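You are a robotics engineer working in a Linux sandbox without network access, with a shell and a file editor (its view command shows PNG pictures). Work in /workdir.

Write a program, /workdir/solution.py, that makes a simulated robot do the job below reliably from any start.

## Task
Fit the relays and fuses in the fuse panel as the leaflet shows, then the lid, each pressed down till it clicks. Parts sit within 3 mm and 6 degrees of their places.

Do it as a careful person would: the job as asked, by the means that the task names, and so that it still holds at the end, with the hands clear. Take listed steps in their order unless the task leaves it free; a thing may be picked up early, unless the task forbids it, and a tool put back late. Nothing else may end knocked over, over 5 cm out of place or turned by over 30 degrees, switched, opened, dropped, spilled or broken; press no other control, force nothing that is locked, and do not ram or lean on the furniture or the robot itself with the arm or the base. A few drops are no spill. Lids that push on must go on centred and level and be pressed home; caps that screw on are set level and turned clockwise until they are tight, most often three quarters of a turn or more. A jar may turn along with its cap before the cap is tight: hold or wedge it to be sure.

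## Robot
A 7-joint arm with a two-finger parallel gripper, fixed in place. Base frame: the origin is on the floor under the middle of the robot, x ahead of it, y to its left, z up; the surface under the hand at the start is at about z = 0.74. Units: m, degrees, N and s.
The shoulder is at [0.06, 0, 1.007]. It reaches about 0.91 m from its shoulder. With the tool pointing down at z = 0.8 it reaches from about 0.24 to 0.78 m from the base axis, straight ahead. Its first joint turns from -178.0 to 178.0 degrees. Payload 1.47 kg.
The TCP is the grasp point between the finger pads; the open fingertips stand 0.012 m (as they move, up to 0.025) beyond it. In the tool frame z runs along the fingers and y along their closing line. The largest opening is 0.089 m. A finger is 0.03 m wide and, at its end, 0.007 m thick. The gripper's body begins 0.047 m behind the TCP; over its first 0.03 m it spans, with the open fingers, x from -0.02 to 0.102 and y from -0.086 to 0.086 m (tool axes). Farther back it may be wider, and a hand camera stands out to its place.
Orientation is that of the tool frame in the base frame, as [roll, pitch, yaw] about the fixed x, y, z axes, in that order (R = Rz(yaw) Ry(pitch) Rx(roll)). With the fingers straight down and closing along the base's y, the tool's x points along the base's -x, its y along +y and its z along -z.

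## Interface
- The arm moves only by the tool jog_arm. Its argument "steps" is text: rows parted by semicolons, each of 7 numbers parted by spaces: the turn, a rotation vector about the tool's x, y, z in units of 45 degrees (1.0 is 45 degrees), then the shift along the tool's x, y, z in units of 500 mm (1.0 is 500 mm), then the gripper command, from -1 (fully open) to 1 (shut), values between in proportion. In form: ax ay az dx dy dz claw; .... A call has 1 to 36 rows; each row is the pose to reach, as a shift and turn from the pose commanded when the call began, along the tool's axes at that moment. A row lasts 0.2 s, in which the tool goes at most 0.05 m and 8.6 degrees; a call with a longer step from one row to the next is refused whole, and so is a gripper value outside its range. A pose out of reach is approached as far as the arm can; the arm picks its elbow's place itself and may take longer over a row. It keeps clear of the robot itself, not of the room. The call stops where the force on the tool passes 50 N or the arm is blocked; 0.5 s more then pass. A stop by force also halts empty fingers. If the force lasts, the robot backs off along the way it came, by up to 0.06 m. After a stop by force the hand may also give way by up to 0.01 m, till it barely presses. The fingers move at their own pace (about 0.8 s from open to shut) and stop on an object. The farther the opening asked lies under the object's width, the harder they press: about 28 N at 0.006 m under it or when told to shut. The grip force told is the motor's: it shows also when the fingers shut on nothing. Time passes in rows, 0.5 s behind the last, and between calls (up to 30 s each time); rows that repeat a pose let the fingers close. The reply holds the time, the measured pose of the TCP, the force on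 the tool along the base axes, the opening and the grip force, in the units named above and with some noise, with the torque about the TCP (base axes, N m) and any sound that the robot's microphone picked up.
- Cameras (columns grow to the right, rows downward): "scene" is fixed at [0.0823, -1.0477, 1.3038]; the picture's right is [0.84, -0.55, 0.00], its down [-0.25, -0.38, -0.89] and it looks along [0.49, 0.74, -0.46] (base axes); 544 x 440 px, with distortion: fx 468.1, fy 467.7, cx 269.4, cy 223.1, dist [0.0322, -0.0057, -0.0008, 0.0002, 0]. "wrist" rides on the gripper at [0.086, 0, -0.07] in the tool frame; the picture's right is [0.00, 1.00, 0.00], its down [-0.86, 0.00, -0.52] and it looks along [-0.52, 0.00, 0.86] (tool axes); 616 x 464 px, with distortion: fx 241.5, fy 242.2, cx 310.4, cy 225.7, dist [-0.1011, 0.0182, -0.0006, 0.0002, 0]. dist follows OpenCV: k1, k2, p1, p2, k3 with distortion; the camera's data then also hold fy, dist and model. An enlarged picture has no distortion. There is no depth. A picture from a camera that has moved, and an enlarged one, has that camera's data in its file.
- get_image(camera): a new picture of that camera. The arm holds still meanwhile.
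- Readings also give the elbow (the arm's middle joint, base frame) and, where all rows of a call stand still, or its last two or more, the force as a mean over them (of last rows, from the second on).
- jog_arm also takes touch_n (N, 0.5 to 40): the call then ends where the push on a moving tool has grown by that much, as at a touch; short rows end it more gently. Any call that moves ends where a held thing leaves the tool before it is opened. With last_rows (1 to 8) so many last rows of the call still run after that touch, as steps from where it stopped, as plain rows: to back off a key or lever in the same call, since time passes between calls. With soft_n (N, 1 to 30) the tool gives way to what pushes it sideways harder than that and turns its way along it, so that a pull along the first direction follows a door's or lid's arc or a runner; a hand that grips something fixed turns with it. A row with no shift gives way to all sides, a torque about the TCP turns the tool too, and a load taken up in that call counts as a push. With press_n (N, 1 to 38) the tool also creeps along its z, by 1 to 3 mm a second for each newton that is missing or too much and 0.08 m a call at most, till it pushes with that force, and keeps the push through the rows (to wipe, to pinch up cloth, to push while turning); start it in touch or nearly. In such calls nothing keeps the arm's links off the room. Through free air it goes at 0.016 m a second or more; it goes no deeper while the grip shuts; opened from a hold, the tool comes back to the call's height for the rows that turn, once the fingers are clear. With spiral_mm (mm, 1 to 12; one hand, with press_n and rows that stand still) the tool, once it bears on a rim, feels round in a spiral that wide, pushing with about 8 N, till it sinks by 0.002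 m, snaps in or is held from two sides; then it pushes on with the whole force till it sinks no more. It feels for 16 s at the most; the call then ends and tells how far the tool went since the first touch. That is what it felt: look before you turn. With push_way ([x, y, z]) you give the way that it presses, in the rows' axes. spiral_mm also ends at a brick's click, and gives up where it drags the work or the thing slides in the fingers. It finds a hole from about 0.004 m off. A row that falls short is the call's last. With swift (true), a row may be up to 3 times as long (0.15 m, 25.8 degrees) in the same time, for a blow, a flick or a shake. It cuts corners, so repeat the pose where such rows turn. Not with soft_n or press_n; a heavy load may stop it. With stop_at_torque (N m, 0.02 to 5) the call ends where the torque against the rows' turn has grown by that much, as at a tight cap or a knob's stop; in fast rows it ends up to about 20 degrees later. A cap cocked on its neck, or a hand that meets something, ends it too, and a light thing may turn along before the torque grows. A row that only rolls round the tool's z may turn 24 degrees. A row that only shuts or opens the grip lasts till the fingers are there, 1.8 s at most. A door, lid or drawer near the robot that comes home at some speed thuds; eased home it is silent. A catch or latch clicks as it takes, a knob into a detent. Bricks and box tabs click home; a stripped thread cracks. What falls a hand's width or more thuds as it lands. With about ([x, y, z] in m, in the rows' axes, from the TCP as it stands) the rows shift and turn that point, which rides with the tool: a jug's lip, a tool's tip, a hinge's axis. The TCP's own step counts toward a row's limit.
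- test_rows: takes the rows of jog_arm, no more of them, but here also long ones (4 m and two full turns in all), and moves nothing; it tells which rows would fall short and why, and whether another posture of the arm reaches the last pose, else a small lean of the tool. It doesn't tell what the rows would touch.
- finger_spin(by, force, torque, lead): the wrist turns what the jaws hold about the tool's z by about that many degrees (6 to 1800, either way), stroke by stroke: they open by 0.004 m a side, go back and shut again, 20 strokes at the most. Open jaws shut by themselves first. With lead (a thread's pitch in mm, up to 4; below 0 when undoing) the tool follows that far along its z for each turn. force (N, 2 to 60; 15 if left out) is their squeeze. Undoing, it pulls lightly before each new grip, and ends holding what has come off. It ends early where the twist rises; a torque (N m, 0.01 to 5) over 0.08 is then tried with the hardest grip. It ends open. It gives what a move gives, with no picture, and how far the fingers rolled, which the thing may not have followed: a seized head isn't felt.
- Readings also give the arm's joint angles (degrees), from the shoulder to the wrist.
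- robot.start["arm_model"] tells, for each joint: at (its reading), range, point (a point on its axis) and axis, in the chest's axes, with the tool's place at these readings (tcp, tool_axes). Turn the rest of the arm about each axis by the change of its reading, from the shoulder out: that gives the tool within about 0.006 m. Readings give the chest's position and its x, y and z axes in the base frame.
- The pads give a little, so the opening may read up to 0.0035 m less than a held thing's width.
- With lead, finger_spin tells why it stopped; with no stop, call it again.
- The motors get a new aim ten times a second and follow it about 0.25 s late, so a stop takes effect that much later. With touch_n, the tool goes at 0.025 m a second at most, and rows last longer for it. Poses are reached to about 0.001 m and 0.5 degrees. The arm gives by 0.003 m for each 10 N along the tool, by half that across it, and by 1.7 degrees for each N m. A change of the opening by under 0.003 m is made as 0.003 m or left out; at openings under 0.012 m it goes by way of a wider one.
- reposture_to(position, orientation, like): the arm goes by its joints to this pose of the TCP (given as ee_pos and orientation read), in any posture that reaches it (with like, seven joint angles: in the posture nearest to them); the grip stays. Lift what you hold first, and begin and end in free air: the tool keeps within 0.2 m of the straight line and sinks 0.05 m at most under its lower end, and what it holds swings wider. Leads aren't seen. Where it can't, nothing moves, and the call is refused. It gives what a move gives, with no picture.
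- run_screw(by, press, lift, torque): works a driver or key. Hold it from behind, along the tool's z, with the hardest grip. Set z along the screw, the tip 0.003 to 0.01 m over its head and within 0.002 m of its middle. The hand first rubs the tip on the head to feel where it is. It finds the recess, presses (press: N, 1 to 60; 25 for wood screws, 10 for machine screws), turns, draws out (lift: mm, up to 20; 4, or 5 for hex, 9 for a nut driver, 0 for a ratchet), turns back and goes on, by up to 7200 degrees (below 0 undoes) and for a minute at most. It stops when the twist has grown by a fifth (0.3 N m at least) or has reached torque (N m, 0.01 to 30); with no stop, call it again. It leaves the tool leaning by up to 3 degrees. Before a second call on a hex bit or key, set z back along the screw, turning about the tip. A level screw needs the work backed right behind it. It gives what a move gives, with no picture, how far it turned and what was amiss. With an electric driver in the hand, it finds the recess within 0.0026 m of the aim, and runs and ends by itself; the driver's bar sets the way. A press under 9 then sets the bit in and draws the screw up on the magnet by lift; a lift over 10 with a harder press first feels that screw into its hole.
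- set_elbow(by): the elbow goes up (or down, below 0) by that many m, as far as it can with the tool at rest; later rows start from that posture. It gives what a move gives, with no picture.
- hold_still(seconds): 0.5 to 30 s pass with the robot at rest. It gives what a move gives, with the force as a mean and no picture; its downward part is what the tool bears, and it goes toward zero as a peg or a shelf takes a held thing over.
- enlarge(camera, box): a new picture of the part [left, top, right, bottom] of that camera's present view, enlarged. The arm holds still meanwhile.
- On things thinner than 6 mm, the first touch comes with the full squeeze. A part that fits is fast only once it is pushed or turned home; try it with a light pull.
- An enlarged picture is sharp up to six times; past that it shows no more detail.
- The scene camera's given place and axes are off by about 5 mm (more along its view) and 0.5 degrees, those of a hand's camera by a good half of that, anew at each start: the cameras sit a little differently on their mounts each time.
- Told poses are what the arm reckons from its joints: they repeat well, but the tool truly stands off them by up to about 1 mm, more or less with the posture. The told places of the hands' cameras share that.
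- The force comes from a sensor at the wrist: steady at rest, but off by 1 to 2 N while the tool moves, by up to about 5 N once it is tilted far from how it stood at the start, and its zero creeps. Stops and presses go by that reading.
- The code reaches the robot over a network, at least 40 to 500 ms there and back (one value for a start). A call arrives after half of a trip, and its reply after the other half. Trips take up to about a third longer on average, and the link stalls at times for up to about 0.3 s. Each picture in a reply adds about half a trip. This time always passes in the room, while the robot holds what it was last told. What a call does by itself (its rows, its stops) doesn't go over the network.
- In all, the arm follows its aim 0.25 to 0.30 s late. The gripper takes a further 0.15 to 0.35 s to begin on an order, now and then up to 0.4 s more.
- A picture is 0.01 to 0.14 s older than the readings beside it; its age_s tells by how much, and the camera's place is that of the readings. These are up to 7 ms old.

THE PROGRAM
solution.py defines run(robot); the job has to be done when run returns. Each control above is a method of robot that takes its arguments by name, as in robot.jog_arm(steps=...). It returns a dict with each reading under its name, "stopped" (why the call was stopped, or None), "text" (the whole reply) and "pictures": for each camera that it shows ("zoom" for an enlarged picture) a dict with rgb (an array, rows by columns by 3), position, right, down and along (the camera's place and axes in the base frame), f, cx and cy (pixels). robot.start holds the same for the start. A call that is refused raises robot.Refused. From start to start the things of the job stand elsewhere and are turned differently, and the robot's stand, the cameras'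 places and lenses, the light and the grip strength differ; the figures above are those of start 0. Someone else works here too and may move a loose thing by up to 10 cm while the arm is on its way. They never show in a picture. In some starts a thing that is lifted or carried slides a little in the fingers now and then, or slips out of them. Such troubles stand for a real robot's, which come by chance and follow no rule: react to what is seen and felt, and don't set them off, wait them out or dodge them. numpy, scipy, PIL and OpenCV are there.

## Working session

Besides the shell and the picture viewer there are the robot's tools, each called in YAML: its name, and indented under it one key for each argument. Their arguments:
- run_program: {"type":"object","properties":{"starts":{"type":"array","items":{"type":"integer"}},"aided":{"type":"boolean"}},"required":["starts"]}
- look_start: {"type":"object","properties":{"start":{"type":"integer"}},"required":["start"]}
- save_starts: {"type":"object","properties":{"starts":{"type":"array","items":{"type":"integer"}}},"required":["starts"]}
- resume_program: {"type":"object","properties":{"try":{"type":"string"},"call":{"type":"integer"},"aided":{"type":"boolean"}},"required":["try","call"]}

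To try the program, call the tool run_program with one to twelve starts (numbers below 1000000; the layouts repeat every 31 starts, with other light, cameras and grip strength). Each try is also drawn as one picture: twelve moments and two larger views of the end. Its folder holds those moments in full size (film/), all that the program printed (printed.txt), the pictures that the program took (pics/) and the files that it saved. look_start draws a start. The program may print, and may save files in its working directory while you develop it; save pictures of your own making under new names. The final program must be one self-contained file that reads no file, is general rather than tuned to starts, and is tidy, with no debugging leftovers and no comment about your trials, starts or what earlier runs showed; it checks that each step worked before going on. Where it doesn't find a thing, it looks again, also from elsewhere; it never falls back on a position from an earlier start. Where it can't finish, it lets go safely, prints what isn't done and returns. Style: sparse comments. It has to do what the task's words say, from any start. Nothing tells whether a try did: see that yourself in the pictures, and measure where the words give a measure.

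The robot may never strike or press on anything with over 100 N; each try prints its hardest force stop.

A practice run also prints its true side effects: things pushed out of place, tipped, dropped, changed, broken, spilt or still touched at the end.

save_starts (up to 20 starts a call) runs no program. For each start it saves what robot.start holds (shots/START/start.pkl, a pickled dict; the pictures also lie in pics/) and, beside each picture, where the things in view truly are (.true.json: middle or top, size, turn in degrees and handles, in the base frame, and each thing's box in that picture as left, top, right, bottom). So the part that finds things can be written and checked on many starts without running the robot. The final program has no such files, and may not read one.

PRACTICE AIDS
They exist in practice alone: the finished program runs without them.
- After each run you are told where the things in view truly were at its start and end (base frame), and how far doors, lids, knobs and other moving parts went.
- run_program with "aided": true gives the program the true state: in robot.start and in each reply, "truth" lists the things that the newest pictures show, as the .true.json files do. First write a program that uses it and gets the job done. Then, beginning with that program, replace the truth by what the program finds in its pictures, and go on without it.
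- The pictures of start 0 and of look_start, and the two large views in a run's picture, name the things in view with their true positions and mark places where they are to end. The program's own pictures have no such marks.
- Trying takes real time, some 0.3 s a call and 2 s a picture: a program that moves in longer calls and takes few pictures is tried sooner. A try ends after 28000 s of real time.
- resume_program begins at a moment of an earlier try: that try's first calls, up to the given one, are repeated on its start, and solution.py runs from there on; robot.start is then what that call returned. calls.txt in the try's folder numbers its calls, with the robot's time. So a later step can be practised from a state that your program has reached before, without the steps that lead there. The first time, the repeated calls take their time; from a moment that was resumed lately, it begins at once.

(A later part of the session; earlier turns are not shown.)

```bash
cd /workdir && cat src/c_things.py src/d_room.py src/e_arm.py
```

```text
# ------------------------------------------------------------------ things
# A part's frame: origin under its body, z up, x along its slots.

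TABLE = 0.74
HALF_TURN = turn(EZ, 180)
TINTS = {"yellow": (0.5, 0.3, -0.8), "orange": (0.7, -0.1, -0.6), "red": (0.8, -0.4, -0.4),
         "green": (-0.6, 0.8, -0.2), "blue": (-0.6, -0.2, 0.8), "purple": (0.0, -0.8, 0.5),
         "black": DARK, "white": EITHER, "flasher": EITHER, "fuse": EITHER, "relay": EITHER}
HUES = {"red": 0, "orange": 23, "yellow": 49, "green": 135, "blue": 222, "purple": 265}
FUSES = ("yellow", "orange", "red", "green", "blue", "fuse")
FUSE_BLADE, RELAY_BLADE = 12.5, 11.0


def blades(xs, ys, width, length):
    return [Block((x - width / 2, x + width / 2), (y - 0.5, y + 0.5), (-length, 0), radius=0.3, trim=1.3, step=1.0)
            for x in xs for y in ys]


def part_shape(kind):
    tint = np.array(TINTS[kind])
    if kind in FUSES:
        return [Block((-14, 14), (-4, 4), (0, 20), tint, 0.7),
                Block((-14.5, 14.5), (-4.6, 4.6), (19, 22), tint, 0.3, floor=False), *blades((-8, 8), (0,), 8, FUSE_BLADE)]
    pins = blades((-6, 6), (-8, 8), 6.3, RELAY_BLADE)
    if kind == "flasher":
        return [Block((-14, 14), (-14, 14), (0, 6), DARK, 0.8), Can(13.5, (6, 32.3), 2.0), *pins]
    return [Block((-14, 14), (-14, 14), (0, 27.3), tint, 1.6), *pins]


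SHAPES = {kind: part_shape(kind) for kind in TINTS}


def name_of(kind):
    return kind if kind == "lid" else kind + (" fuse" if kind in FUSES else " relay")


class Part:
    """`floor` is the height that the fingertips feel for beside it, `seat` its height over its socket when home."""

    floor, seat, radius = TABLE, 0.0, 0.05

    def __init__(self, kind, place):
        self.kind, self.name, self.place, self.shape = kind, name_of(kind), place, SHAPES[kind]
        self.fuse = kind in FUSES
        self.sockets = FUSE_SOCKETS if self.fuse else RELAY_SOCKETS
        self.blade = (FUSE_BLADE if self.fuse else RELAY_BLADE) * MM
        self.height = (22 if self.fuse else 32 if kind == "flasher" else 27) * MM
        self.half = np.array((14.5, 4.5) if self.fuse else (14, 14)) * MM
        self.pivot = self.height / 2 * EZ
        (a, b), (c, d) = self.half / MM, (12, 0.5) if self.fuse else (9.2, 8.5)
        self.ranges = [((-a, a), (-b, b), (0, self.height / MM)), ((-c, c), (-d, d), (-self.blade / MM, 0))]
        self.corners = np.array([corner for box in self.ranges for corner in itertools.product(*box)]) * MM

    @property
    def middle(self):
        return apply(self.place, self.pivot)

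    @property
    def upright(self):
        return self.place[2, 2] > 0.97

    @property
    def lying(self):
        return max(abs(self.place[2, 1]), 0 if self.fuse else abs(self.place[2, 0])) > 0.99

    @property
    def level(self):
        """How low the fingertips may go beside it."""
        bottom = apply(self.place, self.corners[:8])[:, 2].min()
        return TABLE if bottom < TABLE + 3 * MM else bottom + 2 * MM

    def laid(self, spot, yaw, roll=0):
        """Its pose on its side on the table, with its top toward `yaw`."""
        place = turn(EZ, yaw + 90) @ turn(EX, 90) @ turn(EZ, roll) @ shift(z=-self.height / 2)
        return shift(spot[0], spot[1], TABLE + self.half[1]) @ place


# The panel's frame: origin in the middle of its deck, x from the fuses to the relays.
DECK_HEIGHT, RACK_HEIGHT, RIM_HEIGHT = 35 * MM, 16 * MM, 5 * MM
FUSE_SOCKETS = [shift(-24 * MM, (88 - 22 * k) * MM) for k in range(9)]
RELAY_SOCKETS = [shift(27 * MM, (82 - 41 * k) * MM) for k in range(5)]
RACK_SLOTS = ([shift(-35 * MM, (72 - 36 * k) * MM) for k in range(5)]
              + [shift(35 * MM, (54 - 36 * k) * MM) for k in range(4)])
RACK_PAIRS = [shift(0, 60 * k * MM) for k in range(-2, 3)]

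# The leaflet's steps: the kind of part and its socket, counted from the left.
STEPS = [("black", 0), ("black", 2), ("flasher", 4), ("purple", 3), ("white", 1), ("yellow", 1), ("yellow", 4),
         ("yellow", 7), ("green", 3), ("green", 6), ("orange", 2), ("orange", 8), ("red", 5), ("blue", 0)]


def slots(places, length, offsets=(0,)):
    return [Patch((x - length / 2, x + length / 2), (y + d - 1.33, y + d + 1.33), 0, DARK)
            for x, y in (p[:2, 3] / MM for p in places) for d in offsets]


STRIPS = [Patch((x - 5, x + 5), (-105, 105), 0.3, BRIGHT) for x in (-49.5, 3.5)]
PANEL = STRIPS + slots(FUSE_SOCKETS, 26.3) + slots(RELAY_SOCKETS, 20.9, (-8, 8))
FUSE_RACK = [Patch((-60.2, 60.2), (-95.5, 95.5), 0, EITHER, weight=0.3)] + slots(RACK_SLOTS, 26.3)
RELAY_RACK = [Patch((-25, 25), (-145.5, 145.5), 0, EITHER, weight=0.3)] + slots(RACK_PAIRS, 20.9, (-8, 8))
LID = [Block((-59.5, 59.5), (-113.5, 113.5), (0, 60), step=4, weight=0.3),
       Block((-7, 7), (-30, 30), (60, 74), DARK, 1.5)]
LEAFLET = [Patch((0, 297), (-210, 210), 0, BRIGHT, step=5)]
RIMS = [Block(*ranges, (0, 4.5))
        for places, a, b in ((FUSE_SOCKETS, 15.5, 5.5), (RELAY_SOCKETS, 15, 15))
        for x, y in (p[:2, 3] / MM for p in places)
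        for ranges in (((x - a - 2, x + a + 2), (y - b - 2, y - b)), ((x - a - 2, x + a + 2), (y + b, y + b + 2)),
                       ((x - a - 2, x - a), (y - b, y + b)), ((x + a, x + a + 2), (y - b, y + b)))]


class Lid:
    kind = name = "lid"
    shape, sockets = LID, [np.eye(4)]
    ranges = [((-59.5, 59.5), (-113.5, 113.5), (0, 60)), ((-7, 7), (-30, 30), (60, 74))]
    height, pivot = 74 * MM, 67 * MM * EZ
    floor, seat, radius = TABLE + 60 * MM, -15 * MM, 0.14

    def __init__(self, place):
        self.place = place


def fingertip(width):
    """How far the fingertips stand beyond the TCP at this opening."""
    return np.interp(width / MM, [0, 15, 29, 45, 60, 70, 80, 89], [24.9, 25.5, 25.3, 24, 21.6, 19.3, 16, 12]) * MM


def hand_ranges(width):
    """The hand as boxes in the tool frame, in mm: pads first, the camera last."""
    w, tip = width / 2 / MM, fingertip(width) / MM
    link = min(w + 52, 87)
    return [((-15, 15), (w, w + 7), (tip - 45, tip)), ((-15, 15), (-w - 7, -w), (tip - 45, tip)),
            ((-9, 9), (w + 7, w + 14), (tip - 45, tip - 13)), ((-9, 9), (-w - 14, -w - 7), (tip - 45, tip - 13)),
            ((-15, 15), (w, w + 22), (tip - 60, tip - 40)), ((-15, 15), (-w - 22, -w), (tip - 60, tip - 40)),
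            ((-15, 15), (-link, link), (-85, tip - 55)), ((-27, 27), (-52, 52), (-80, -42)),
            ((-37, 37), (-52, 52), (-225, -80)), ((-57, -30), (-17, 17), (-130, -81)),
            ((30, 85), (-8, 8), (-128, -88)), ((72, 108), (-15, 15), (-107, -61))]


# -------------------------------------------------------------------- room

CRUISE = 0.092


def boxes(place, ranges):
    """Rows of centre, half sizes and axes, for boxes given by their ranges in mm."""
    ranges = np.array(ranges, float) * MM
    axes = np.tile(place[:3, :3].T.ravel(), (len(ranges), 1))
    return np.c_[apply(place, ranges.mean(2)), (ranges[:, :, 1] - ranges[:, :, 0]) / 2, axes]


def separation(a, b, near=0.03):
    """For each box of a, a lower bound of its distance to the boxes of b; it is tight up to `near`."""
    between = b[None, :, :3] - a[:, None, :3]
    rough = (np.linalg.norm(between, axis=2) - np.linalg.norm(a[:, 3:6], axis=1)[:, None]
             - np.linalg.norm(b[:, 3:6], axis=1))
    i, j = np.nonzero(rough < near)
    u, v = a[i, 6:].reshape(-1, 3, 3), b[j, 6:].reshape(-1, 3, 3)
    crossed = np.cross(u[:, :, None], v[:, None]).reshape(-1, 9, 3)
    ways = np.concatenate([u, v, crossed], 1)
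    ways = ways / np.maximum(np.linalg.norm(ways, axis=2, keepdims=True), 1e-3)
    spans = sum(np.abs(ways @ axes.transpose(0, 2, 1)) @ half[:, :, None]
                for axes, half in ((u, a[i, 3:6]), (v, b[j, 3:6])))
    rough[i, j] = (np.abs(ways @ between[i, j][:, :, None]) - spans).max((1, 2), initial=-1)
    return rough.min(1, initial=1.0)


def lowest(rows):
    return rows[:, 2] - (np.abs(rows[:, 8::3]) * rows[:, 3:6]).sum(1)


def link(a, b, radius):
    way = unit(b - a)
    side = unit(np.cross(way, EZ + 0.01 * EX))
    return np.r_[(a + b) / 2, np.linalg.norm(b - a) / 2 + radius / 2, radius, radius, way, side, np.cross(way, side)]


CABLE = np.array([(56, -60, -22), (100, -60, -25), (148, -108, -28), (163, -260, -28), (225, -332, -28),
                  (600, -335, -28)]) * MM
RANGES = {"panel": [((-60, 60), (-114, 114), (-35, -11)), ((-56, 56), (-110, 110), (-12, 0)),
                    ((-42, 44), (-100, 100), (0, 5)), ((-14, 14), (-134, 134), (-35, -24))],
          "fuse rack": [((-60.2, 60.2), (-95.5, 95.5), (-16, 0))],
          "relay rack": [((-25, 25), (-145.5, 145.5), (-16, 0))],
          "leaflet": [((-5, 302), (-215, 215), (-130, 4))],
          "lid": Lid.ranges}


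class Room:
    """What is known to stand on the table: poses of the large things, loose parts and seated parts."""

    def __init__(self):
        self.things, self.parts, self.seated = {}, [], []

    def add(self, thing):
        if thing.kind == "lid":
            self.things["lid"] = thing.place
        else:
            self.parts.append(thing)

    def remove(self, thing):
        self.things.pop(thing.kind, None)
        self.parts = [part for part in self.parts if part is not thing]

    def large_boxes(self, *without):
        rows = [boxes(place, RANGES[name]) for name, place in self.things.items() if name not in without]
        if "panel" in self.things:
            cable = apply(self.things["panel"], CABLE)
            rows.append([link(a, b, 7 * MM) for a, b in zip(cable, cable[1:])])
        return np.concatenate([np.zeros((0, 15))] + rows)

    def small_boxes(self, *without):
        rows = [boxes(part.place, part.ranges) for part in self.parts + self.seated if part not in without]
        return np.concatenate([np.zeros((0, 15))] + rows)

    def boxes(self, *without):
        return np.r_[self.large_boxes(*without), self.small_boxes(*without)]


def clearance(tool, width, obstacles, load=None):
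    """The room round the hand and its load; the fingertips may be down at the table."""
    hand = boxes(tool, hand_ranges(width))
    body = hand if load is None else np.r_[hand, boxes(tool @ load[0], load[1])]
    return min(separation(body, obstacles).min(), lowest(hand[4:]).min() - TABLE)


def lifted(tool, load=None):
    """The same pose, raised till the hand and its load pass over the things on the table."""
    body = boxes(tool, hand_ranges(0.03))
    if load is not None:
        body = np.r_[body, boxes(tool @ load[0], load[1])]
    return shift(z=max(TABLE + CRUISE - lowest(body).min(), 0)) @ tool


# --------------------------------------------------------------------- arm

OPEN = 0.089


class Failed(Exception):
    """A step did not work."""


class Misfit(Failed):
    """A thing did not go in."""


def straight(start, goal, step=0.03):
    distance, angle = gap(start, goal)
    count = int(np.ceil(max(distance / step, angle / 7, 1)))
    return [blend(start, goal, k / count) for k in range(1, count + 1)]


class Arm:
    def __init__(self, robot, room):
        self.robot, self.room = robot, room
        self.lens = robot.start["pictures"]["wrist"]
        self.load = None
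        self.kinematics = Kinematics(robot.start)
        self.mount = np.eye(4)
        self.opening = OPEN
        self.clicked = False
        self.slack = np.zeros(3)
        self.unreached = []
        self.note(robot.start)

    def note(self, reply):
        self.tool = pose(reply["ee_pos"], Rotation.from_euler("xyz", reply["orientation"], degrees=True).as_matrix())
        self.joints = np.radians(reply["joint angles"])
        self.force = np.array(reply.get("mean force", reply["ft_force"]), float)
        self.width, self.squeeze = reply["width"], reply["grip_force"]
        self.stopped, self.text = reply["stopped"], reply["text"]
        self.clicked |= any(sound in self.text.lower() for sound in ("snap", "click"))
        trace_reply(self, reply)  # DEV

    @property
    def gripping(self):
        return self.squeeze > 4 and self.width > self.opening + 0.5 * MM

    def follow(self, path, **options):
        """One call through these poses, each a row."""
        claw = np.clip(1 - 2 * self.opening / OPEN, -1, 1)
        back = inverse(self.tool)
        rows = [[*np.degrees(rotvec(step[:3, :3])) / 45, *step[:3, 3] / 0.5, claw] for step in (back @ p for p in path)]
        steps = ";".join(" ".join(f"{v:.6f}" for v in row) for row in rows)
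        self.note(self.robot.jog_arm(steps=steps, **options))

    def along(self, path, **options):
        """Through all these poses; tells whether it ran to its end."""
        for first in range(0, len(path), 22):
            self.follow(path[first:first + 22], **options)
            if self.stopped:
                return False
        return True

    def move(self, goal, step=0.03, rest=1, **options):
        return self.along(straight(self.tool, goal, step) + [goal] * rest, **options)

    def settle(self, goal):
        """A short move, made good once if it ends off."""
        self.move(goal, 0.01)
        distance, angle = gap(self.tool, goal)
        if distance > 0.8 * MM or angle > 0.6:
            self.move(goal, 0.01)

    def rise(self, height, step=0.03):
        return self.move(shift(z=height) @ self.tool, step)

    def feel(self, way, force=2.5, step=2 * MM):
        """Move along `way` till something is touched; tells whether it was."""
        return not self.move(shift(*way) @ self.tool, step, rest=0, touch_n=force)

    def spiral(self, width, force):
        """Feels round under a light push till what is held sinks."""
        self.follow([self.tool] * 3, press_n=force, spiral_mm=width, push_way=(-self.tool[2, :3]).tolist())

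    def press(self, limit, zero, floor=TABLE):
        """Pushes down till a click, the force limit or the floor height; `zero` is the force read when free.

        A push makes the arm give outward, so each step steers against that.
        """
        spot = self.tool[:2, 3]
        outward = unit(spot - self.kinematics.shoulder[:2])
        for _ in range(26):
            force, before = self.force - zero, self.tool[:3, 3]
            if force[2] > limit or before[2] < floor or self.clicked:
                break
            side = 0.12 * MM * force[:2] + 0.5 * (spot - before[:2]) - 0.4 * MM * outward * (force[2] > 2)
            step = np.r_[np.clip(side, -1.5 * MM, 1.5 * MM), -2.2 * MM]
            self.follow([shift(*step) @ self.tool] * 2)
            self.slack = (self.slack + before + step - self.tool[:3, 3]) * (not self.stopped)
            if self.stopped:
                break

    def ease(self, height=0):
        """Takes the push off, and rises by so much more."""
        slack, self.slack = self.slack, np.zeros(3)
        if slack.any() or height:
            free = shift(*-slack) @ self.tool
            self.along(straight(self.tool, free, 0.01) + straight(free, shift(z=height) @ free, 0.01))

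    def grip(self, opening):
        self.opening = opening
        self.follow([self.tool])

    def open(self):
        if self.opening < OPEN:
            self.grip(OPEN)

    def pause(self):
        self.note(self.robot.hold_still(seconds=0.5))

    def reposture(self, goal, joints):
        angles = Rotation.from_matrix(goal[:3, :3]).as_euler("xyz", degrees=True)
        self.note(self.robot.reposture_to(position=goal[:3, 3].tolist(), orientation=angles.tolist(),
                                          like=np.degrees(joints).tolist()))

    def posture(self, goal, obstacles=None, spare=0):
        """The nearest joint angles for a pose that keep the forearm clear and `spare` degrees of room; or None."""
        if any(distance < 0.01 and angle < 5 for distance, angle in (gap(goal, other) for other in self.unreached)):
            return None
        found = [q for q in self.kinematics.postures(goal) if self.kinematics.room(q) > spare]
        for q in sorted(found, key=lambda q: np.abs(q - self.joints).max() + 10 * (self.kinematics.room(q) < 15)):
            if obstacles is None or self.arm_clearance(q, obstacles) > 5 * MM:
                return q
        return None

    def strain(self, goal):
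        """How far the joints have to turn to reach a pose, and how near to their ends they come."""
        joints = self.posture(goal)
        return np.abs(joints - self.joints).max() + 0.1 * max(25 - self.kinematics.room(joints), 0)

    def arm_clearance(self, joints, obstacles):
        points = self.kinematics.forward(joints)[1]
        links = np.array([link(points[3], points[5], 0.055), link(points[5], points[6], 0.04)])
        return min(separation(links, obstacles).min(), lowest(links[:1]).min() - TABLE)

    def lifted(self, tool):
        return lifted(tool, self.load)

    def route(self, stops, obstacles):
        """Poses that lead from posture to posture, or None if something is in the way."""
        path = [self.lifted(self.kinematics.forward(stops[0])[0])]
        for a, b in zip(stops, stops[1:]):
            count = int(np.ceil(np.degrees(np.abs(b - a).max()) / 1.5)) + 1
            last = None
            for q in np.linspace(a, b, count + 1)[1:]:
                tool = self.lifted(self.kinematics.forward(q)[0])
                distance, angle = gap(path[-1], tool)
                if last is not None and (distance > 0.035 or angle > 7):
                    path += straight(path[-1], last, 0.035)
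                    if min(clearance(last, self.opening, obstacles, self.load), self.arm_clearance(q, obstacles)) < 4 * MM:
                        return None
                last = tool
            path += straight(path[-1], last, 0.035)
        return path

    def travel(self, goal):
        """Up, across and down to a pose that is free from above."""
        obstacles = self.room.boxes()
        top = self.lifted(goal)
        if gap(self.lifted(self.tool), self.tool)[0] > 2 * MM:
            self.move(self.lifted(self.tool), rest=0)
            self.check()
        end = self.posture(top, obstacles)
        if end is None:
            raise Failed("a pose is out of reach")
        bearing = heading(goal[:3, 3] + self.tool[:3, 3])
        detour = self.posture(turn(EZ, bearing) @ tool_down((0.42, 0, TABLE + 0.2), 0))
        path = self.route([self.joints, end], obstacles)
        if path is None and detour is not None:
            path = self.route([self.joints, detour, end], obstacles)
        if path is None:
            self.unreached.append(top)
            raise Failed("the way is blocked")
        self.along(path[1:-1] + straight(path[-2], top, 0.04) + [top])
        self.check()
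        drift = np.degrees(np.abs(self.joints - end).max())
        trace("travel", len(path), "drift", drift, np.degrees(self.joints))  # DEV
        if drift > 25 or gap(self.tool, top)[0] > 4 * MM or gap(self.tool, top)[1] > 3:
            try:
                self.reposture(top, end)
            except self.robot.Refused:
                trace("reposture refused", show(inverse(top) @ self.tool))  # DEV
                pass
        if gap(self.tool, top)[0] > 4 * MM or gap(self.tool, top)[1] > 3:
            self.unreached.append(top)
            raise Failed("the arm found no way")
        if gap(top, goal)[0] > MM:
            self.descend(goal)

    def descend(self, goal):
        if not self.move(goal, 0.005, touch_n=6):
            self.unreached.append(self.lifted(goal))
            self.move(self.lifted(self.tool))
            raise Failed("something is in the way")

    def check(self):
        if self.stopped:
            raise Failed(self.stopped)

    def screened(self, picture):
        view = View(picture, self.mount)
        tool = view.told @ inverse(CAMERA)
        view.screens = [(tool, Block(*ranges, step=50)) for ranges in hand_ranges(self.width - 1.6 * MM)[:6]]
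        view.screens += [(tool, Block(*hand_ranges(self.width)[7], step=50))]
        return view

    def look(self):
        return self.screened(self.robot.get_image(camera="wrist")["pictures"]["wrist"])

    def zoom(self, point, radius):
        """An enlarged picture of what lies within `radius` of a point."""
        lens = View(self.lens, self.mount)
        lens.told = self.tool @ CAMERA
        ball = np.asarray(point) + radius * np.r_[np.eye(3), -np.eye(3)] @ lens.camera[:3, :3].T
        pixels = lens.project(ball)
        half = np.maximum((pixels.max(0) - pixels.min(0)) / lens.size, 1 / 6).max() * lens.size / 2
        half = np.minimum(half, lens.size / 2)
        middle = np.clip(lens.project(np.asarray(point)), half, lens.size - half)
        box = [int(round(v)) for v in (*(middle - half), *(middle + half))]
        return self.screened(self.robot.enlarge(camera="wrist", box=box)["pictures"]["zoom"])


def aimed(point, distance, yaw, lean, above=0):
    """The tool pose at which the camera sees a point from a distance, so many degrees above its axis."""
    tool = tool_down((0, 0, 0), yaw, lean)
    return shift(*(np.asarray(point) - apply(tool @ CAMERA @ turn(EX, above), (0, 0, distance)))) @ tool
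```

```bash
cd /workdir && cat src/f_finding.py src/g_parts.py src/h_eyes.py
```

```text
# ----------------------------------------------------------------- finding

def screens_of(rows, margin=0.0):
    """Boxes as things that hide what lies behind them."""
    return [(pose(row[:3], row[6:].reshape(3, 3).T), Block(*np.outer(row[3:6] / MM + margin, (-1, 1)), step=500))
            for row in rows]


class Plan:
    """A view laid flat on a level plane: rows run along x, columns along y."""

    CELL = 3 * MM

    def __init__(self, view, height):
        x, y = np.arange(0.15, 1.0, self.CELL), np.arange(-0.9, 0.9, self.CELL)
        self.points = np.stack(np.broadcast_arrays(x[:, None], y[None], height), -1)
        self.eye = view.camera[:3, 3]
        seen = apply(inverse(view.camera), self.points)
        pixels = view.pixels(seen)
        self.valid = view.inside(pixels, 2) & (seen[..., 2] > 0.55 * np.linalg.norm(seen, axis=2))
        self.valid &= ~self.covered(view.screens, 4)
        self.log = np.log(view.colours(pixels) + 8)

    def covered(self, screens, margin):
        """Which cells show these things, or lie within so many cells of that."""
        out = np.zeros(self.valid.shape, bool)
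        rays = self.points[self.valid] - self.eye
        points = self.eye + rays * (TABLE - self.eye[2]) / rays[:, 2:]
        for place, solid in screens:
            back = inverse(place)
            out[self.valid] |= solid.blocks(apply(back, self.eye), apply(back, points))
        return cv2.dilate(out.astype(np.uint8), np.ones((2 * margin + 1,) * 2)) > 0

    def match(self, tone, layers, yaws, count):
        """The poses at which a pattern, given as (x range, y range, value) in mm, agrees best with the plan."""
        image = self.log @ np.array(tone)
        image = np.where(self.valid, image, np.median(image[self.valid])).astype(np.float32)
        half = int(max(np.hypot(np.abs(x).max(), np.abs(y).max()) for x, y, _ in layers) * MM / self.CELL) + 1
        ticks = np.arange(-half, half + 1) * self.CELL / MM
        grid = np.stack(np.broadcast_arrays(ticks[:, None], ticks[None], 0), -1)
        best, turns = np.full(image.shape, -np.inf), np.zeros(image.shape)
        for yaw in yaws:
            u, v, _ = np.moveaxis(apply(turn(EZ, -yaw), grid), -1, 0)
            pattern, used = np.zeros(u.shape, np.float32), np.zeros(u.shape, np.float32)
            for x, y, value in layers:
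                inside = (u > x[0]) & (u < x[1]) & (v > y[0]) & (v < y[1])
                pattern[inside], used[inside] = value, 1
            pattern = (pattern - pattern.sum() / used.sum()) * used
            used /= used.sum()
            spread = np.sqrt(np.maximum(cv2.filter2D(image ** 2, -1, used) - cv2.filter2D(image, -1, used) ** 2, 0))
            score = cv2.filter2D(image, -1, pattern * used) / (spread + 0.05) / np.sqrt((pattern ** 2 * used).sum())
            turns[score > best] = yaw
            best = np.maximum(best, score)
        return [pose(self.points[at]) @ turn(EZ, turns[at])
                for _, at in peaks(best * self.valid, 0.03 / self.CELL, 0.3)[:count]]


def peaks(image, apart, least):
    """Local maxima with their indices, the highest first."""
    size = 2 * int(apart / 2) + 1
    image = image.astype(np.float32)
    tops = np.argwhere((image >= cv2.dilate(image, np.ones((size, size)))) & (image > least))
    found = []
    for at in sorted(map(tuple, tops), key=lambda at: -image[at]):
        if all(np.hypot(at[0] - b[0], at[1] - b[1]) > apart for _, b in found):
            found.append((float(image[at]), at))
    return found


def fit_level(view, shape, place, span=8, angles=(-3, 0, 3), height=0.001):
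    """Fits a thing that stands level near a pose; gives the fit and the pose."""
    middle = place[:3, 3]
    guesses = [sweep(view, shape, about(middle, turn(EZ, a)) @ place, (EX, EY), span, max(span / 10, 1), 200)
               for a in angles]
    place = max(guesses, key=lambda g: g[0])[1]
    fit = Fit(lambda x: [(view, shape, about(middle, slide(x)) @ place)], (0.003, 0.003, 0.04, height))
    return fit, about(middle, slide(fit.x)) @ place


def plain(x, y, value, margin=15):
    return [((-x - margin, x + margin), (-y - margin, y + margin), 0), ((-x, x), (-y, y), value)]


class Fixture:
    """How a large thing looks: a rough pattern of one tone at some height, and its edges."""

    def __init__(self, shape, pattern, tone, height, yaws, frames=(np.eye(4),), count=2, span=8):
        self.shape, self.pattern, self.tone, self.height = shape, pattern, tone, TABLE + height
        self.yaws, self.frames, self.count, self.span = yaws, frames, count, span

    def find(self, view, screens=()):
        """Fits, as (fit, pose), at the places where the pattern shows."""
        plan = Plan(view, self.height)
        plan.valid &= ~plan.covered(screens, 1)
        if plan.valid.sum() < 500:
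            return []
        return [fit_level(view, self.shape, place @ frame, self.span)
                for place in plan.match(self.tone, self.pattern, self.yaws, self.count) for frame in self.frames]


GREY, WOOD = (0.33, 0.34, 0.33), (2, 0, -2)
FIXTURES = {
    "panel": Fixture(PANEL, plain(56, 110, -1) + [((x - 5, x + 5), (-105, 105), 0.6) for x in (-49.5, 3.5)],
                     GREY, DECK_HEIGHT, range(0, 360, 5)),
    "fuse rack": Fixture(FUSE_RACK, plain(60, 95, 1), WOOD, RACK_HEIGHT, range(0, 180, 5), (np.eye(4), HALF_TURN)),
    "relay rack": Fixture(RELAY_RACK, plain(25, 145, 1), WOOD, RACK_HEIGHT, range(0, 180, 5)),
    "leaflet": Fixture(LEAFLET, [((-24, 21), (-250, 250), 0), ((0, 21), (-214, 214), 1)], GREY, 0,
                       range(-45, 46, 3), (turn(EY, -63),), span=20),
    "lid": Fixture(LID, plain(9, 32, -1), GREY, 68 * MM, range(0, 180, 6), (shift(z=-68 * MM),), count=4)}


def fit_free(view, shape, place):
    """Fits a level thing, allowing for a camera that is somewhat off."""
    place = fit_level(view, shape, place, 10, (-1.5, 0, 1.5), 0.004)[1]
    fit = Fit(lambda x: [(view, shape, place @ twist(x))], (0.003, 0.003, 0.004, 0.015, 0.015, 0.015))
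    return fit, place @ twist(fit.x)


def calibrate(sightings):
    """The camera's true mount and the panel's pose, from views of the panel and its fitted poses."""
    marks = np.array([(x, y, 0) for x in (-45, 35) for y in (-90, 0, 90)]) * MM
    first = sightings[0][1]
    start = pose((*first[:2, 3], TABLE + DECK_HEIGHT)) @ turn(EZ, heading(first[:3, 0]))
    spread = np.array([0.004] * 3 + [0.01] * 3 + [0.02, 0.02, 0.05, 0.0003])

    def misses(x):
        out = [x]
        x = x * spread
        for view, place in sightings:
            seen = apply(inverse(view.camera) @ place, marks)
            model = apply(inverse(view.told @ twist(x)) @ start @ slide(x[6:]), marks)
            out.append((model[:, :2] * seen[:, 2:] / model[:, 2:] - seen[:, :2]).ravel() / (0.6 * MM))
        return np.concatenate(out)

    best = least_squares(misses, np.zeros(10))
    trace("calibrate rms", 0.6 * np.sqrt(np.mean(best.fun[10:] ** 2)))  # DEV
    return twist(best.x * spread), start @ slide((best.x * spread)[6:])


# ------------------------------------------------------------- loose parts

def local_median(image, known, size):
    """The median round each cell, with unknown cells filled in from the known ones."""
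    weight = known.astype(np.float32)[..., None]
    blurred = cv2.GaussianBlur(np.dstack([image * weight, weight]), (0, 0), size / 2)
    filled = np.where(known[..., None], image, blurred[..., :3] / (blurred[..., 3:] + 1e-9))
    return cv2.medianBlur(np.clip((filled - 2) * 70, 0, 255).astype(np.uint8), size) / 70 + 2


def oddness(view, room):
    """How much each spot of the table and the racks differs from its surroundings, and how well it is seen."""
    plan = Plan(view, TABLE + RACK_HEIGHT)
    known = plan.valid & ~plan.covered(screens_of(room.large_boxes(), 2), 1)
    change = plan.log - local_median(plan.log, known, 31)
    for name in {"fuse rack", "relay rack"} & set(room.things):
        x, y, _ = np.abs(np.moveaxis(apply(inverse(room.things[name]), plan.points), -1, 0)) / MM
        top = (x < RANGES[name][0][0][1] - 3) & (y < RANGES[name][0][1][1] - 3) & plan.valid
        top &= ~plan.covered(screens_of(room.large_boxes(name)), 1)
        if top.any():
            change[top] = (cv2.medianBlur(plan.log, 3) - np.median(plan.log[top], axis=0))[top]
            known |= top
    light = change.mean(2)
    odd = np.minimum(np.abs(light) + 1.5 * np.linalg.norm(change - light[..., None], axis=2), 0.5)
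    seen = cv2.GaussianBlur(known.astype(np.float32), (0, 0), 2.7)
    return cv2.GaussianBlur((odd * known).astype(np.float32), (0, 0), 2.7), seen, plan.points


def spots_to_see(views, room, least=0.07):
    """Places where something small seems to lie, as (score, point), the plainest first."""
    odd, seen, points = zip(*(oddness(view, room) for view in views))
    score = sum(odd) / (sum(seen) + 0.25)
    clutter = cv2.medianBlur(np.clip(score * 400, 0, 255).astype(np.uint8), 41) / 400
    score -= 1.5 * clutter
    radius = np.linalg.norm(points[0][..., :2], axis=2)
    x, y, _ = np.abs(np.moveaxis(apply(inverse(room.things["panel"]), points[0]), -1, 0))
    score *= (radius > 0.25) * (radius < 0.95) * np.where((x < 0.34) & (y < 0.64), 1, 0.5)
    return [(value, points[0][at]) for value, at in peaks(score, 0.024 / Plan.CELL, least)]


def rest_poses(part, spot, room):
    """The ways a part can rest near a spot, as (pose, how far to search in mm)."""
    level, rolls = TABLE, (0,) if part.fuse else (0, 90)
    found = []
    for name, seats in (("fuse rack", RACK_SLOTS), ("relay rack", RACK_PAIRS)):
        rack = room.things[name]
        if part.fuse == (name == "fuse rack"):
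            found += [(rack @ seat, 3) for seat in seats if np.linalg.norm((rack @ seat)[:2, 3] - spot[:2]) < 0.03]
        (_, x), (_, y), _ = RANGES[name][0]
        if np.all(np.abs(apply(inverse(rack), spot)[:2]) < np.array([x, y]) * MM):
            level += RACK_HEIGHT
    found += [(shift(z=level - TABLE) @ part.laid(spot, yaw, roll), 15) for yaw in range(0, 360, 10) for roll in rolls]
    stances = [shift(z=part.height) @ turn(EX, 180)]
    if not part.fuse:
        stances.append(shift(z=part.blade))
    elif level > TABLE:
        stances.append(np.eye(4))
    found += [(shift(*spot[:2], level) @ turn(EZ, yaw) @ stance, 15) for yaw in range(0, 180, 10) for stance in stances]
    return found


def fit_part(view, part, place, tilt=0.004):
    """Fits a part near a pose; `tilt` is how far it may be off level."""
    middle = apply(place, (0, 0, part.height / 2))
    spread = (0.002, 0.002, 0.0003 + 0.02 * tilt, tilt, tilt, 0.08)
    fit = Fit(lambda x: [(view, part.shape, about(middle, twist(x)) @ place)], spread, (2.0, 1.3, 0.8, 0.5, 0.4))
    return fit, about(middle, twist(fit.x)) @ place


def likely_poses(view, part, poses):
    """Fits at the best of these poses, as (fit, pose); those with a short search are always tried."""
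    guesses = [(*sweep(view, part.shape, place, (EX, EY), span, 1.5, 70), span) for place, span in poses]
    guesses.sort(key=lambda g: -g[0])
    return [fit_part(view, part, place) for rank, (_, place, span) in enumerate(guesses) if rank < 4 or span < 10]


def body_colours(view, part, low, high):
    """The colours on those faces of a part that the camera sees, between two heights in mm."""
    a, b = 0.7 * part.half
    eye = apply(inverse(part.place), view.camera[:3, 3])
    ticks = np.linspace(-1, 1, 7)
    u, z = (v.ravel() for v in np.meshgrid(ticks, np.linspace(low, high, 7) * MM))
    if abs(eye[0]) / part.half[0] > abs(eye[1]) / part.half[1]:
        points = np.c_[0 * u + np.sign(eye[0]) * part.half[0], b * u, z]
    else:
        points = np.c_[a * u, 0 * u + np.sign(eye[1]) * part.half[1], z]
    return view.colours(view.project(apply(part.place, points))) + 2


def kind_of(view, part, grey):
    """The kind that a fitted shape has by its colours, and whether they suit that shape."""
    body, base = body_colours(view, part, 9, 19), body_colours(view, part, 1.5, 4.5)
    tint = np.median(body, axis=0) / grey
    hue = np.degrees(np.arctan2(3 ** 0.5 * (tint[1] - tint[2]), 2 * tint[0] - tint[1] - tint[2]))
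    colour = min(HUES, key=lambda name: abs(wrap(hue - HUES[name])))
    saturation = np.ptp(tint) / tint.max()
    ring = view.colours(view.project([part.middle + apply(turn(EZ, a), 0.036 * EX) for a in range(0, 360, 6)]))
    light = np.median(body.mean(1)) / np.sqrt(np.median(ring.mean(1)) * grey.mean())
    shine = np.percentile(body.mean(1), 80) / np.median(base.mean(1))
    view.features = hue % 360, saturation, light, shine  # DEV
    if part.fuse:
        return (colour, saturation > 0.2) if colour in FUSES else ("blue", False)
    if part.kind == "flasher":
        return "flasher", saturation < 0.35 and shine > 1.35
    if saturation > 0.3:
        return "purple", colour == "purple"
    return "white" if light > 1.0 else "black", shine < 1.5


def identify(view, spot, room, grey, expected=None):
    """The part that lies near a spot and its fit, or None."""
    found = []
    for family in ("fuse", "relay", "flasher"):
        blank = Part(family, None)
        poses = rest_poses(blank, spot, room)
        if expected is not None and expected.fuse == blank.fuse:
            poses.append((expected.place, 6))
        for fit, blank.place in likely_poses(view, blank, poses):
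            kind, suits = kind_of(view, blank, grey)
            part = Part(kind, blank.place)
            fit, part.place = fit_part(view, part, part.place)
            on_edge = abs(part.place[2, 0]) > 0.7
            fit.features = view.features  # DEV
            found.append((fit.evidence - 30 * (not suits) - 6 * on_edge, fit, part))
    found.sort(key=lambda f: -f[0])
    view.found = [(round(s), p.kind, round(f.support, 2), round(p.place[2, 2]), np.round(f.features, 2)) for s, f, p in found]  # DEV
    score, fit, part = found[0]
    return (part, fit) if score > 15 and fit.support > 0.6 else None


# ----------------------------------------------------------------- looking

OUTLOOKS = [[(0.6, 0), (0.6, -25), (0.6, -50), (0.6, 22), (0.6, 44)],
            [(0.5, 55), (0.5, 33), (0.5, 11), (0.5, -12), (0.5, -37), (0.5, -62)],
            [(0.7, -45), (0.7, -30), (0.66, -10), (0.66, 10), (0.7, 32)]]


class Eyes:
    """Finds the things of the job with the wrist camera."""

    def __init__(self, arm, room):
        self.arm, self.room = arm, room
        self.grey = np.ones(3)
        self.rounds = 0

    def overviews(self):
        """Pictures of the whole table, each time from other places."""
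        arm, views = self.arm, []
        arm.open()
        for radius, bearing in OUTLOOKS[self.rounds % len(OUTLOOKS)]:
            try:
                arm.travel(aimed(apply(turn(EZ, bearing), (radius, 0, TABLE)), 0.42, bearing, 33))
            except Failed:
                continue
            views.append(arm.look())
            keep("over", views[-1])  # DEV
        self.rounds += 1
        return views

    def go_over(self, point, distance=0.22, without=None, turned=0):
        """Brings the camera to where it has a free, slightly slanting view of a point."""
        arm = self.arm
        arm.open()
        obstacles = self.room.boxes()
        screens = screens_of(self.room.large_boxes(without))
        rim = point + np.array([(x, y, 0) for x in (-0.018, 0.018) for y in (-0.018, 0.018)])
        options = []
        for lean, swing in itertools.product((4, 14, 24, 38, 50, -8, -18), range(-120, 121, 30)):
            tool = aimed(point, distance, heading(point) + swing, lean, 10)
            hidden = sum(solid.blocks(*(apply(inverse(place), p) for p in ((tool @ CAMERA)[:3, 3], rim))).sum()
                         for place, solid in screens)
            options.append((abs(lean - 4) + 0.15 * abs(swing - turned) + 15 * hidden, arm.lifted(tool)))
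        for _, tool in sorted(options, key=lambda option: option[0]):
            if clearance(tool, OPEN, obstacles) > 0.01 and arm.posture(tool, obstacles, 10) is not None:
                return arm.travel(tool)
        raise Failed("there is no place to look from")

    def zoom(self, point, radius, without=None):
        """An enlarged picture, with what is known to hide things in it."""
        view = self.arm.zoom(point, radius)
        view.screens += screens_of(self.room.large_boxes(without, "panel"), -1)
        view.screens += [(part.place, part.shape[0]) for part in self.room.seated]
        if "panel" in self.room.things and without != "panel":
            view.screens += screens_of(boxes(self.room.things["panel"], RANGES["panel"][:2]), -1)
        return view

    def close_up(self, point, radius, distance=0.22, without=None, turned=0):
        self.go_over(point, distance, without, turned)
        return self.zoom(point, radius, without)

    def drift(self, view, name):
        """The move that brings the panel or the fuse rack to where this view shows it."""
        place = self.room.things[name]
        if name == "panel":
            view.screens += [(place, rim) for rim in RIMS]
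        fit = Fit(lambda x: [(view, FIXTURES[name].shape, place @ slide(x))], (0.002, 0.002, 0.005, 1e-6))
        trace("drift", show(slide(fit.x)), fit.support, fit.seen)  # DEV
        keep("drift", view, (name.upper().replace(" ", "_"), place @ slide(fit.x)))  # DEV
        return place @ slide(fit.x) @ inverse(place) if fit.support > 0.5 and fit.seen > 25 else np.eye(4)

    def recheck(self, thing):
        """Makes sure from here that a thing is still in its place, and refines that place."""
        view = self.zoom(apply(thing.place, thing.pivot), 0.8 * thing.radius, thing.kind)
        if thing.kind == "lid":
            fit, place = fit_level(view, LID, thing.place, 5, height=0.0003)
        else:
            fit, place = fit_part(view, thing, sweep(view, thing.shape, thing.place, (EX, EY), 5, 0.7)[1])
        distance, angle = gap(place, thing.place)
        trace("recheck", thing.name, fit.support, fit.evidence, show(inverse(thing.place) @ place), thing.kind == "lid" or (kind_of(view, Part(thing.kind, place), self.grey), np.round(view.features, 2)))  # DEV
        keep("recheck", view, (thing.kind, place))  # DEV
        if fit.support < 0.55 or distance > 5 * MM or angle > 8:
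            raise Failed(f"the {thing.name} is not where it was")
        thing.place = place

    def confirm(self, name, place, turned=0):
        """Looks closely at a large thing; tells whether it is there."""
        fixture = FIXTURES[name]
        middle = np.r_[place[:2, 3], fixture.height]
        view = self.close_up(middle, 0.15, 0.27, name, turned)
        fit, place = fit_level(view, fixture.shape, place, height=0.0003)
        trace("confirm", name, fit.support, fit.evidence, show(place))  # DEV
        keep("confirm", view, (name.upper().replace(" ", "_"), place))  # DEV
        if fit.support > 0.6 and fit.evidence > 30:
            self.room.things[name] = place
            return True
        return False

    def candidates(self, name, views):
        """Where a large thing may stand, the likeliest place first."""
        screens = screens_of(self.room.large_boxes(name), 4)
        fits = sorted((f for view in views for f in FIXTURES[name].find(view, screens)), key=lambda f: -f[0].evidence)
        places = []
        for fit, place in fits:
            if fit.support > 0.45 and all(np.dot(gap(place, other), (200, 0.1)) > 2 for other in places):
                places.append(place)
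        return places[:4]

    def calibrate(self, place):
        """Finds the camera's mount from several views of the panel; tells whether the panel is there."""
        arm, sightings = self.arm, []
        for yaw, lean, distance in ((0, 33, 0.42), (90, 30, 0.24), (0, 10, 0.2), (-90, 0, 0.2), (-150, 0, 0.22)):
            try:
                arm.travel(aimed(place[:3, 3], distance, yaw, lean))
            except Failed:
                continue
            view = arm.zoom(place[:3, 3], 0.12)
            fit, seen = fit_free(view, PANEL, place)
            trace("cal", fit.support, fit.seen)  # DEV
            keep("cal", view, ("PANEL", seen))  # DEV
            if fit.support > 0.7:
                sightings.append((view, seen))
            elif not sightings:
                break
        if len(sightings) >= 3:
            arm.mount, self.room.things["panel"] = calibrate(sightings)
            trace("mount", show(arm.mount), "panel", show(self.room.things["panel"]))  # DEV
        return len(sightings) >= 3

    def find_things(self, names):
        """Finds large things; gives the last overviews."""
        things = self.room.things
        for name in names:
            things.pop(name, None)
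        for _ in OUTLOOKS:
            views = self.overviews()
            for name in [name for name in names if name not in things]:
                for view in views:
                    view.mount = self.arm.mount
                for place in self.candidates(name, views):
                    if name == "leaflet":
                        things[name] = place
                    if name in things or (self.calibrate(place) if name == "panel" else self.confirm(name, place)):
                        break
                if "panel" in names and name == "panel" and name not in things:
                    break
            if all(name in things for name in names):
                return views
        raise Failed("not found: " + ", ".join(name for name in names if name not in things))

    def balance(self, views):
        """Takes the table's colour for grey."""
        plans = [Plan(view, TABLE) for view in views]
        screens = screens_of(self.room.large_boxes())
        cells = [plan.log[plan.valid & ~plan.covered(screens, 3) & (np.abs(plan.points[..., 1]) < 0.5)] for plan in plans]
        self.grey = np.exp(np.median(np.concatenate(cells), axis=0)) - 6

    def examine(self, spot, expected=None, turned=0):
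        """The part at a spot, from a close look; or None."""
        view = self.close_up(spot, 0.05, turned=turned)
        found = identify(view, spot, self.room, self.grey, expected)
        trace("examine", spot * 1e3, found and show(found[0].place), [f[:4] for f in view.found[:3]], view.found[0][4])  # DEV
        keep("examine", view, *([(found[0].kind, found[0].place)] if found else []), spot=spot, grey=self.grey, things=dict(self.room.things))  # DEV
        return found and found[0]

    def review(self, thing):
        """Looks closely where a thing should be and notes what is there; tells whether it was found."""
        room = self.room
        room.remove(thing)
        for turned in (0, 90):
            try:
                if thing.kind == "lid":
                    if self.confirm("lid", shift(z=TABLE - thing.place[2, 3]) @ thing.place, turned):
                        return True
                    continue
                part = self.examine(np.minimum(thing.middle, (1, 1, TABLE + 0.05)), thing, turned)
            except Failed:
                continue
            if part and all(np.linalg.norm(part.middle - other.middle) > 0.012 for other in room.parts):
                if part.upright and thing.upright and not part.fuse:
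                    rolls = [part.place, part.place @ turn(EZ, 90)]
                    part.place = max(rolls, key=lambda place: abs(place[:3, 0] @ thing.place[:3, 0]))
                room.parts.append(part)
                return part.kind == thing.kind
        return False

    def missing(self):
        """The kinds of parts whose places are not known."""
        kinds = [kind for kind, _ in STEPS]
        for part in self.room.parts + self.room.seated:
            if part.kind in kinds:
                kinds.remove(part.kind)
        return kinds

    def find_parts(self, views):
        """Looks closely at each spot that stands out in these overviews, till no part is missing."""
        room = self.room
        spots = [spot for _, spot in spots_to_see(views, room)]

        def near(part, spot, distance):
            return np.linalg.norm(part.middle[:2] - spot[:2]) < distance

        for part in [part for part in room.parts if not any(near(part, spot, 0.022) for spot in spots)]:
            self.review(part)
        for spot in spots[:32]:
            if not self.missing():
                break
            if any(near(part, spot, 0.022) for part in room.parts):
                continue
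            try:
                part = self.examine(spot)
            except Failed:
                continue
            if part and not any(near(other, part.middle, 0.012) for other in room.parts):
                room.parts.append(part)

    def search(self):
        self.find_parts(self.find_things(("lid",)))

    def survey(self):
        views = self.find_things(("leaflet", "panel", "fuse rack", "relay rack", "lid"))
        self.balance(views)
        self.find_parts(views)
```

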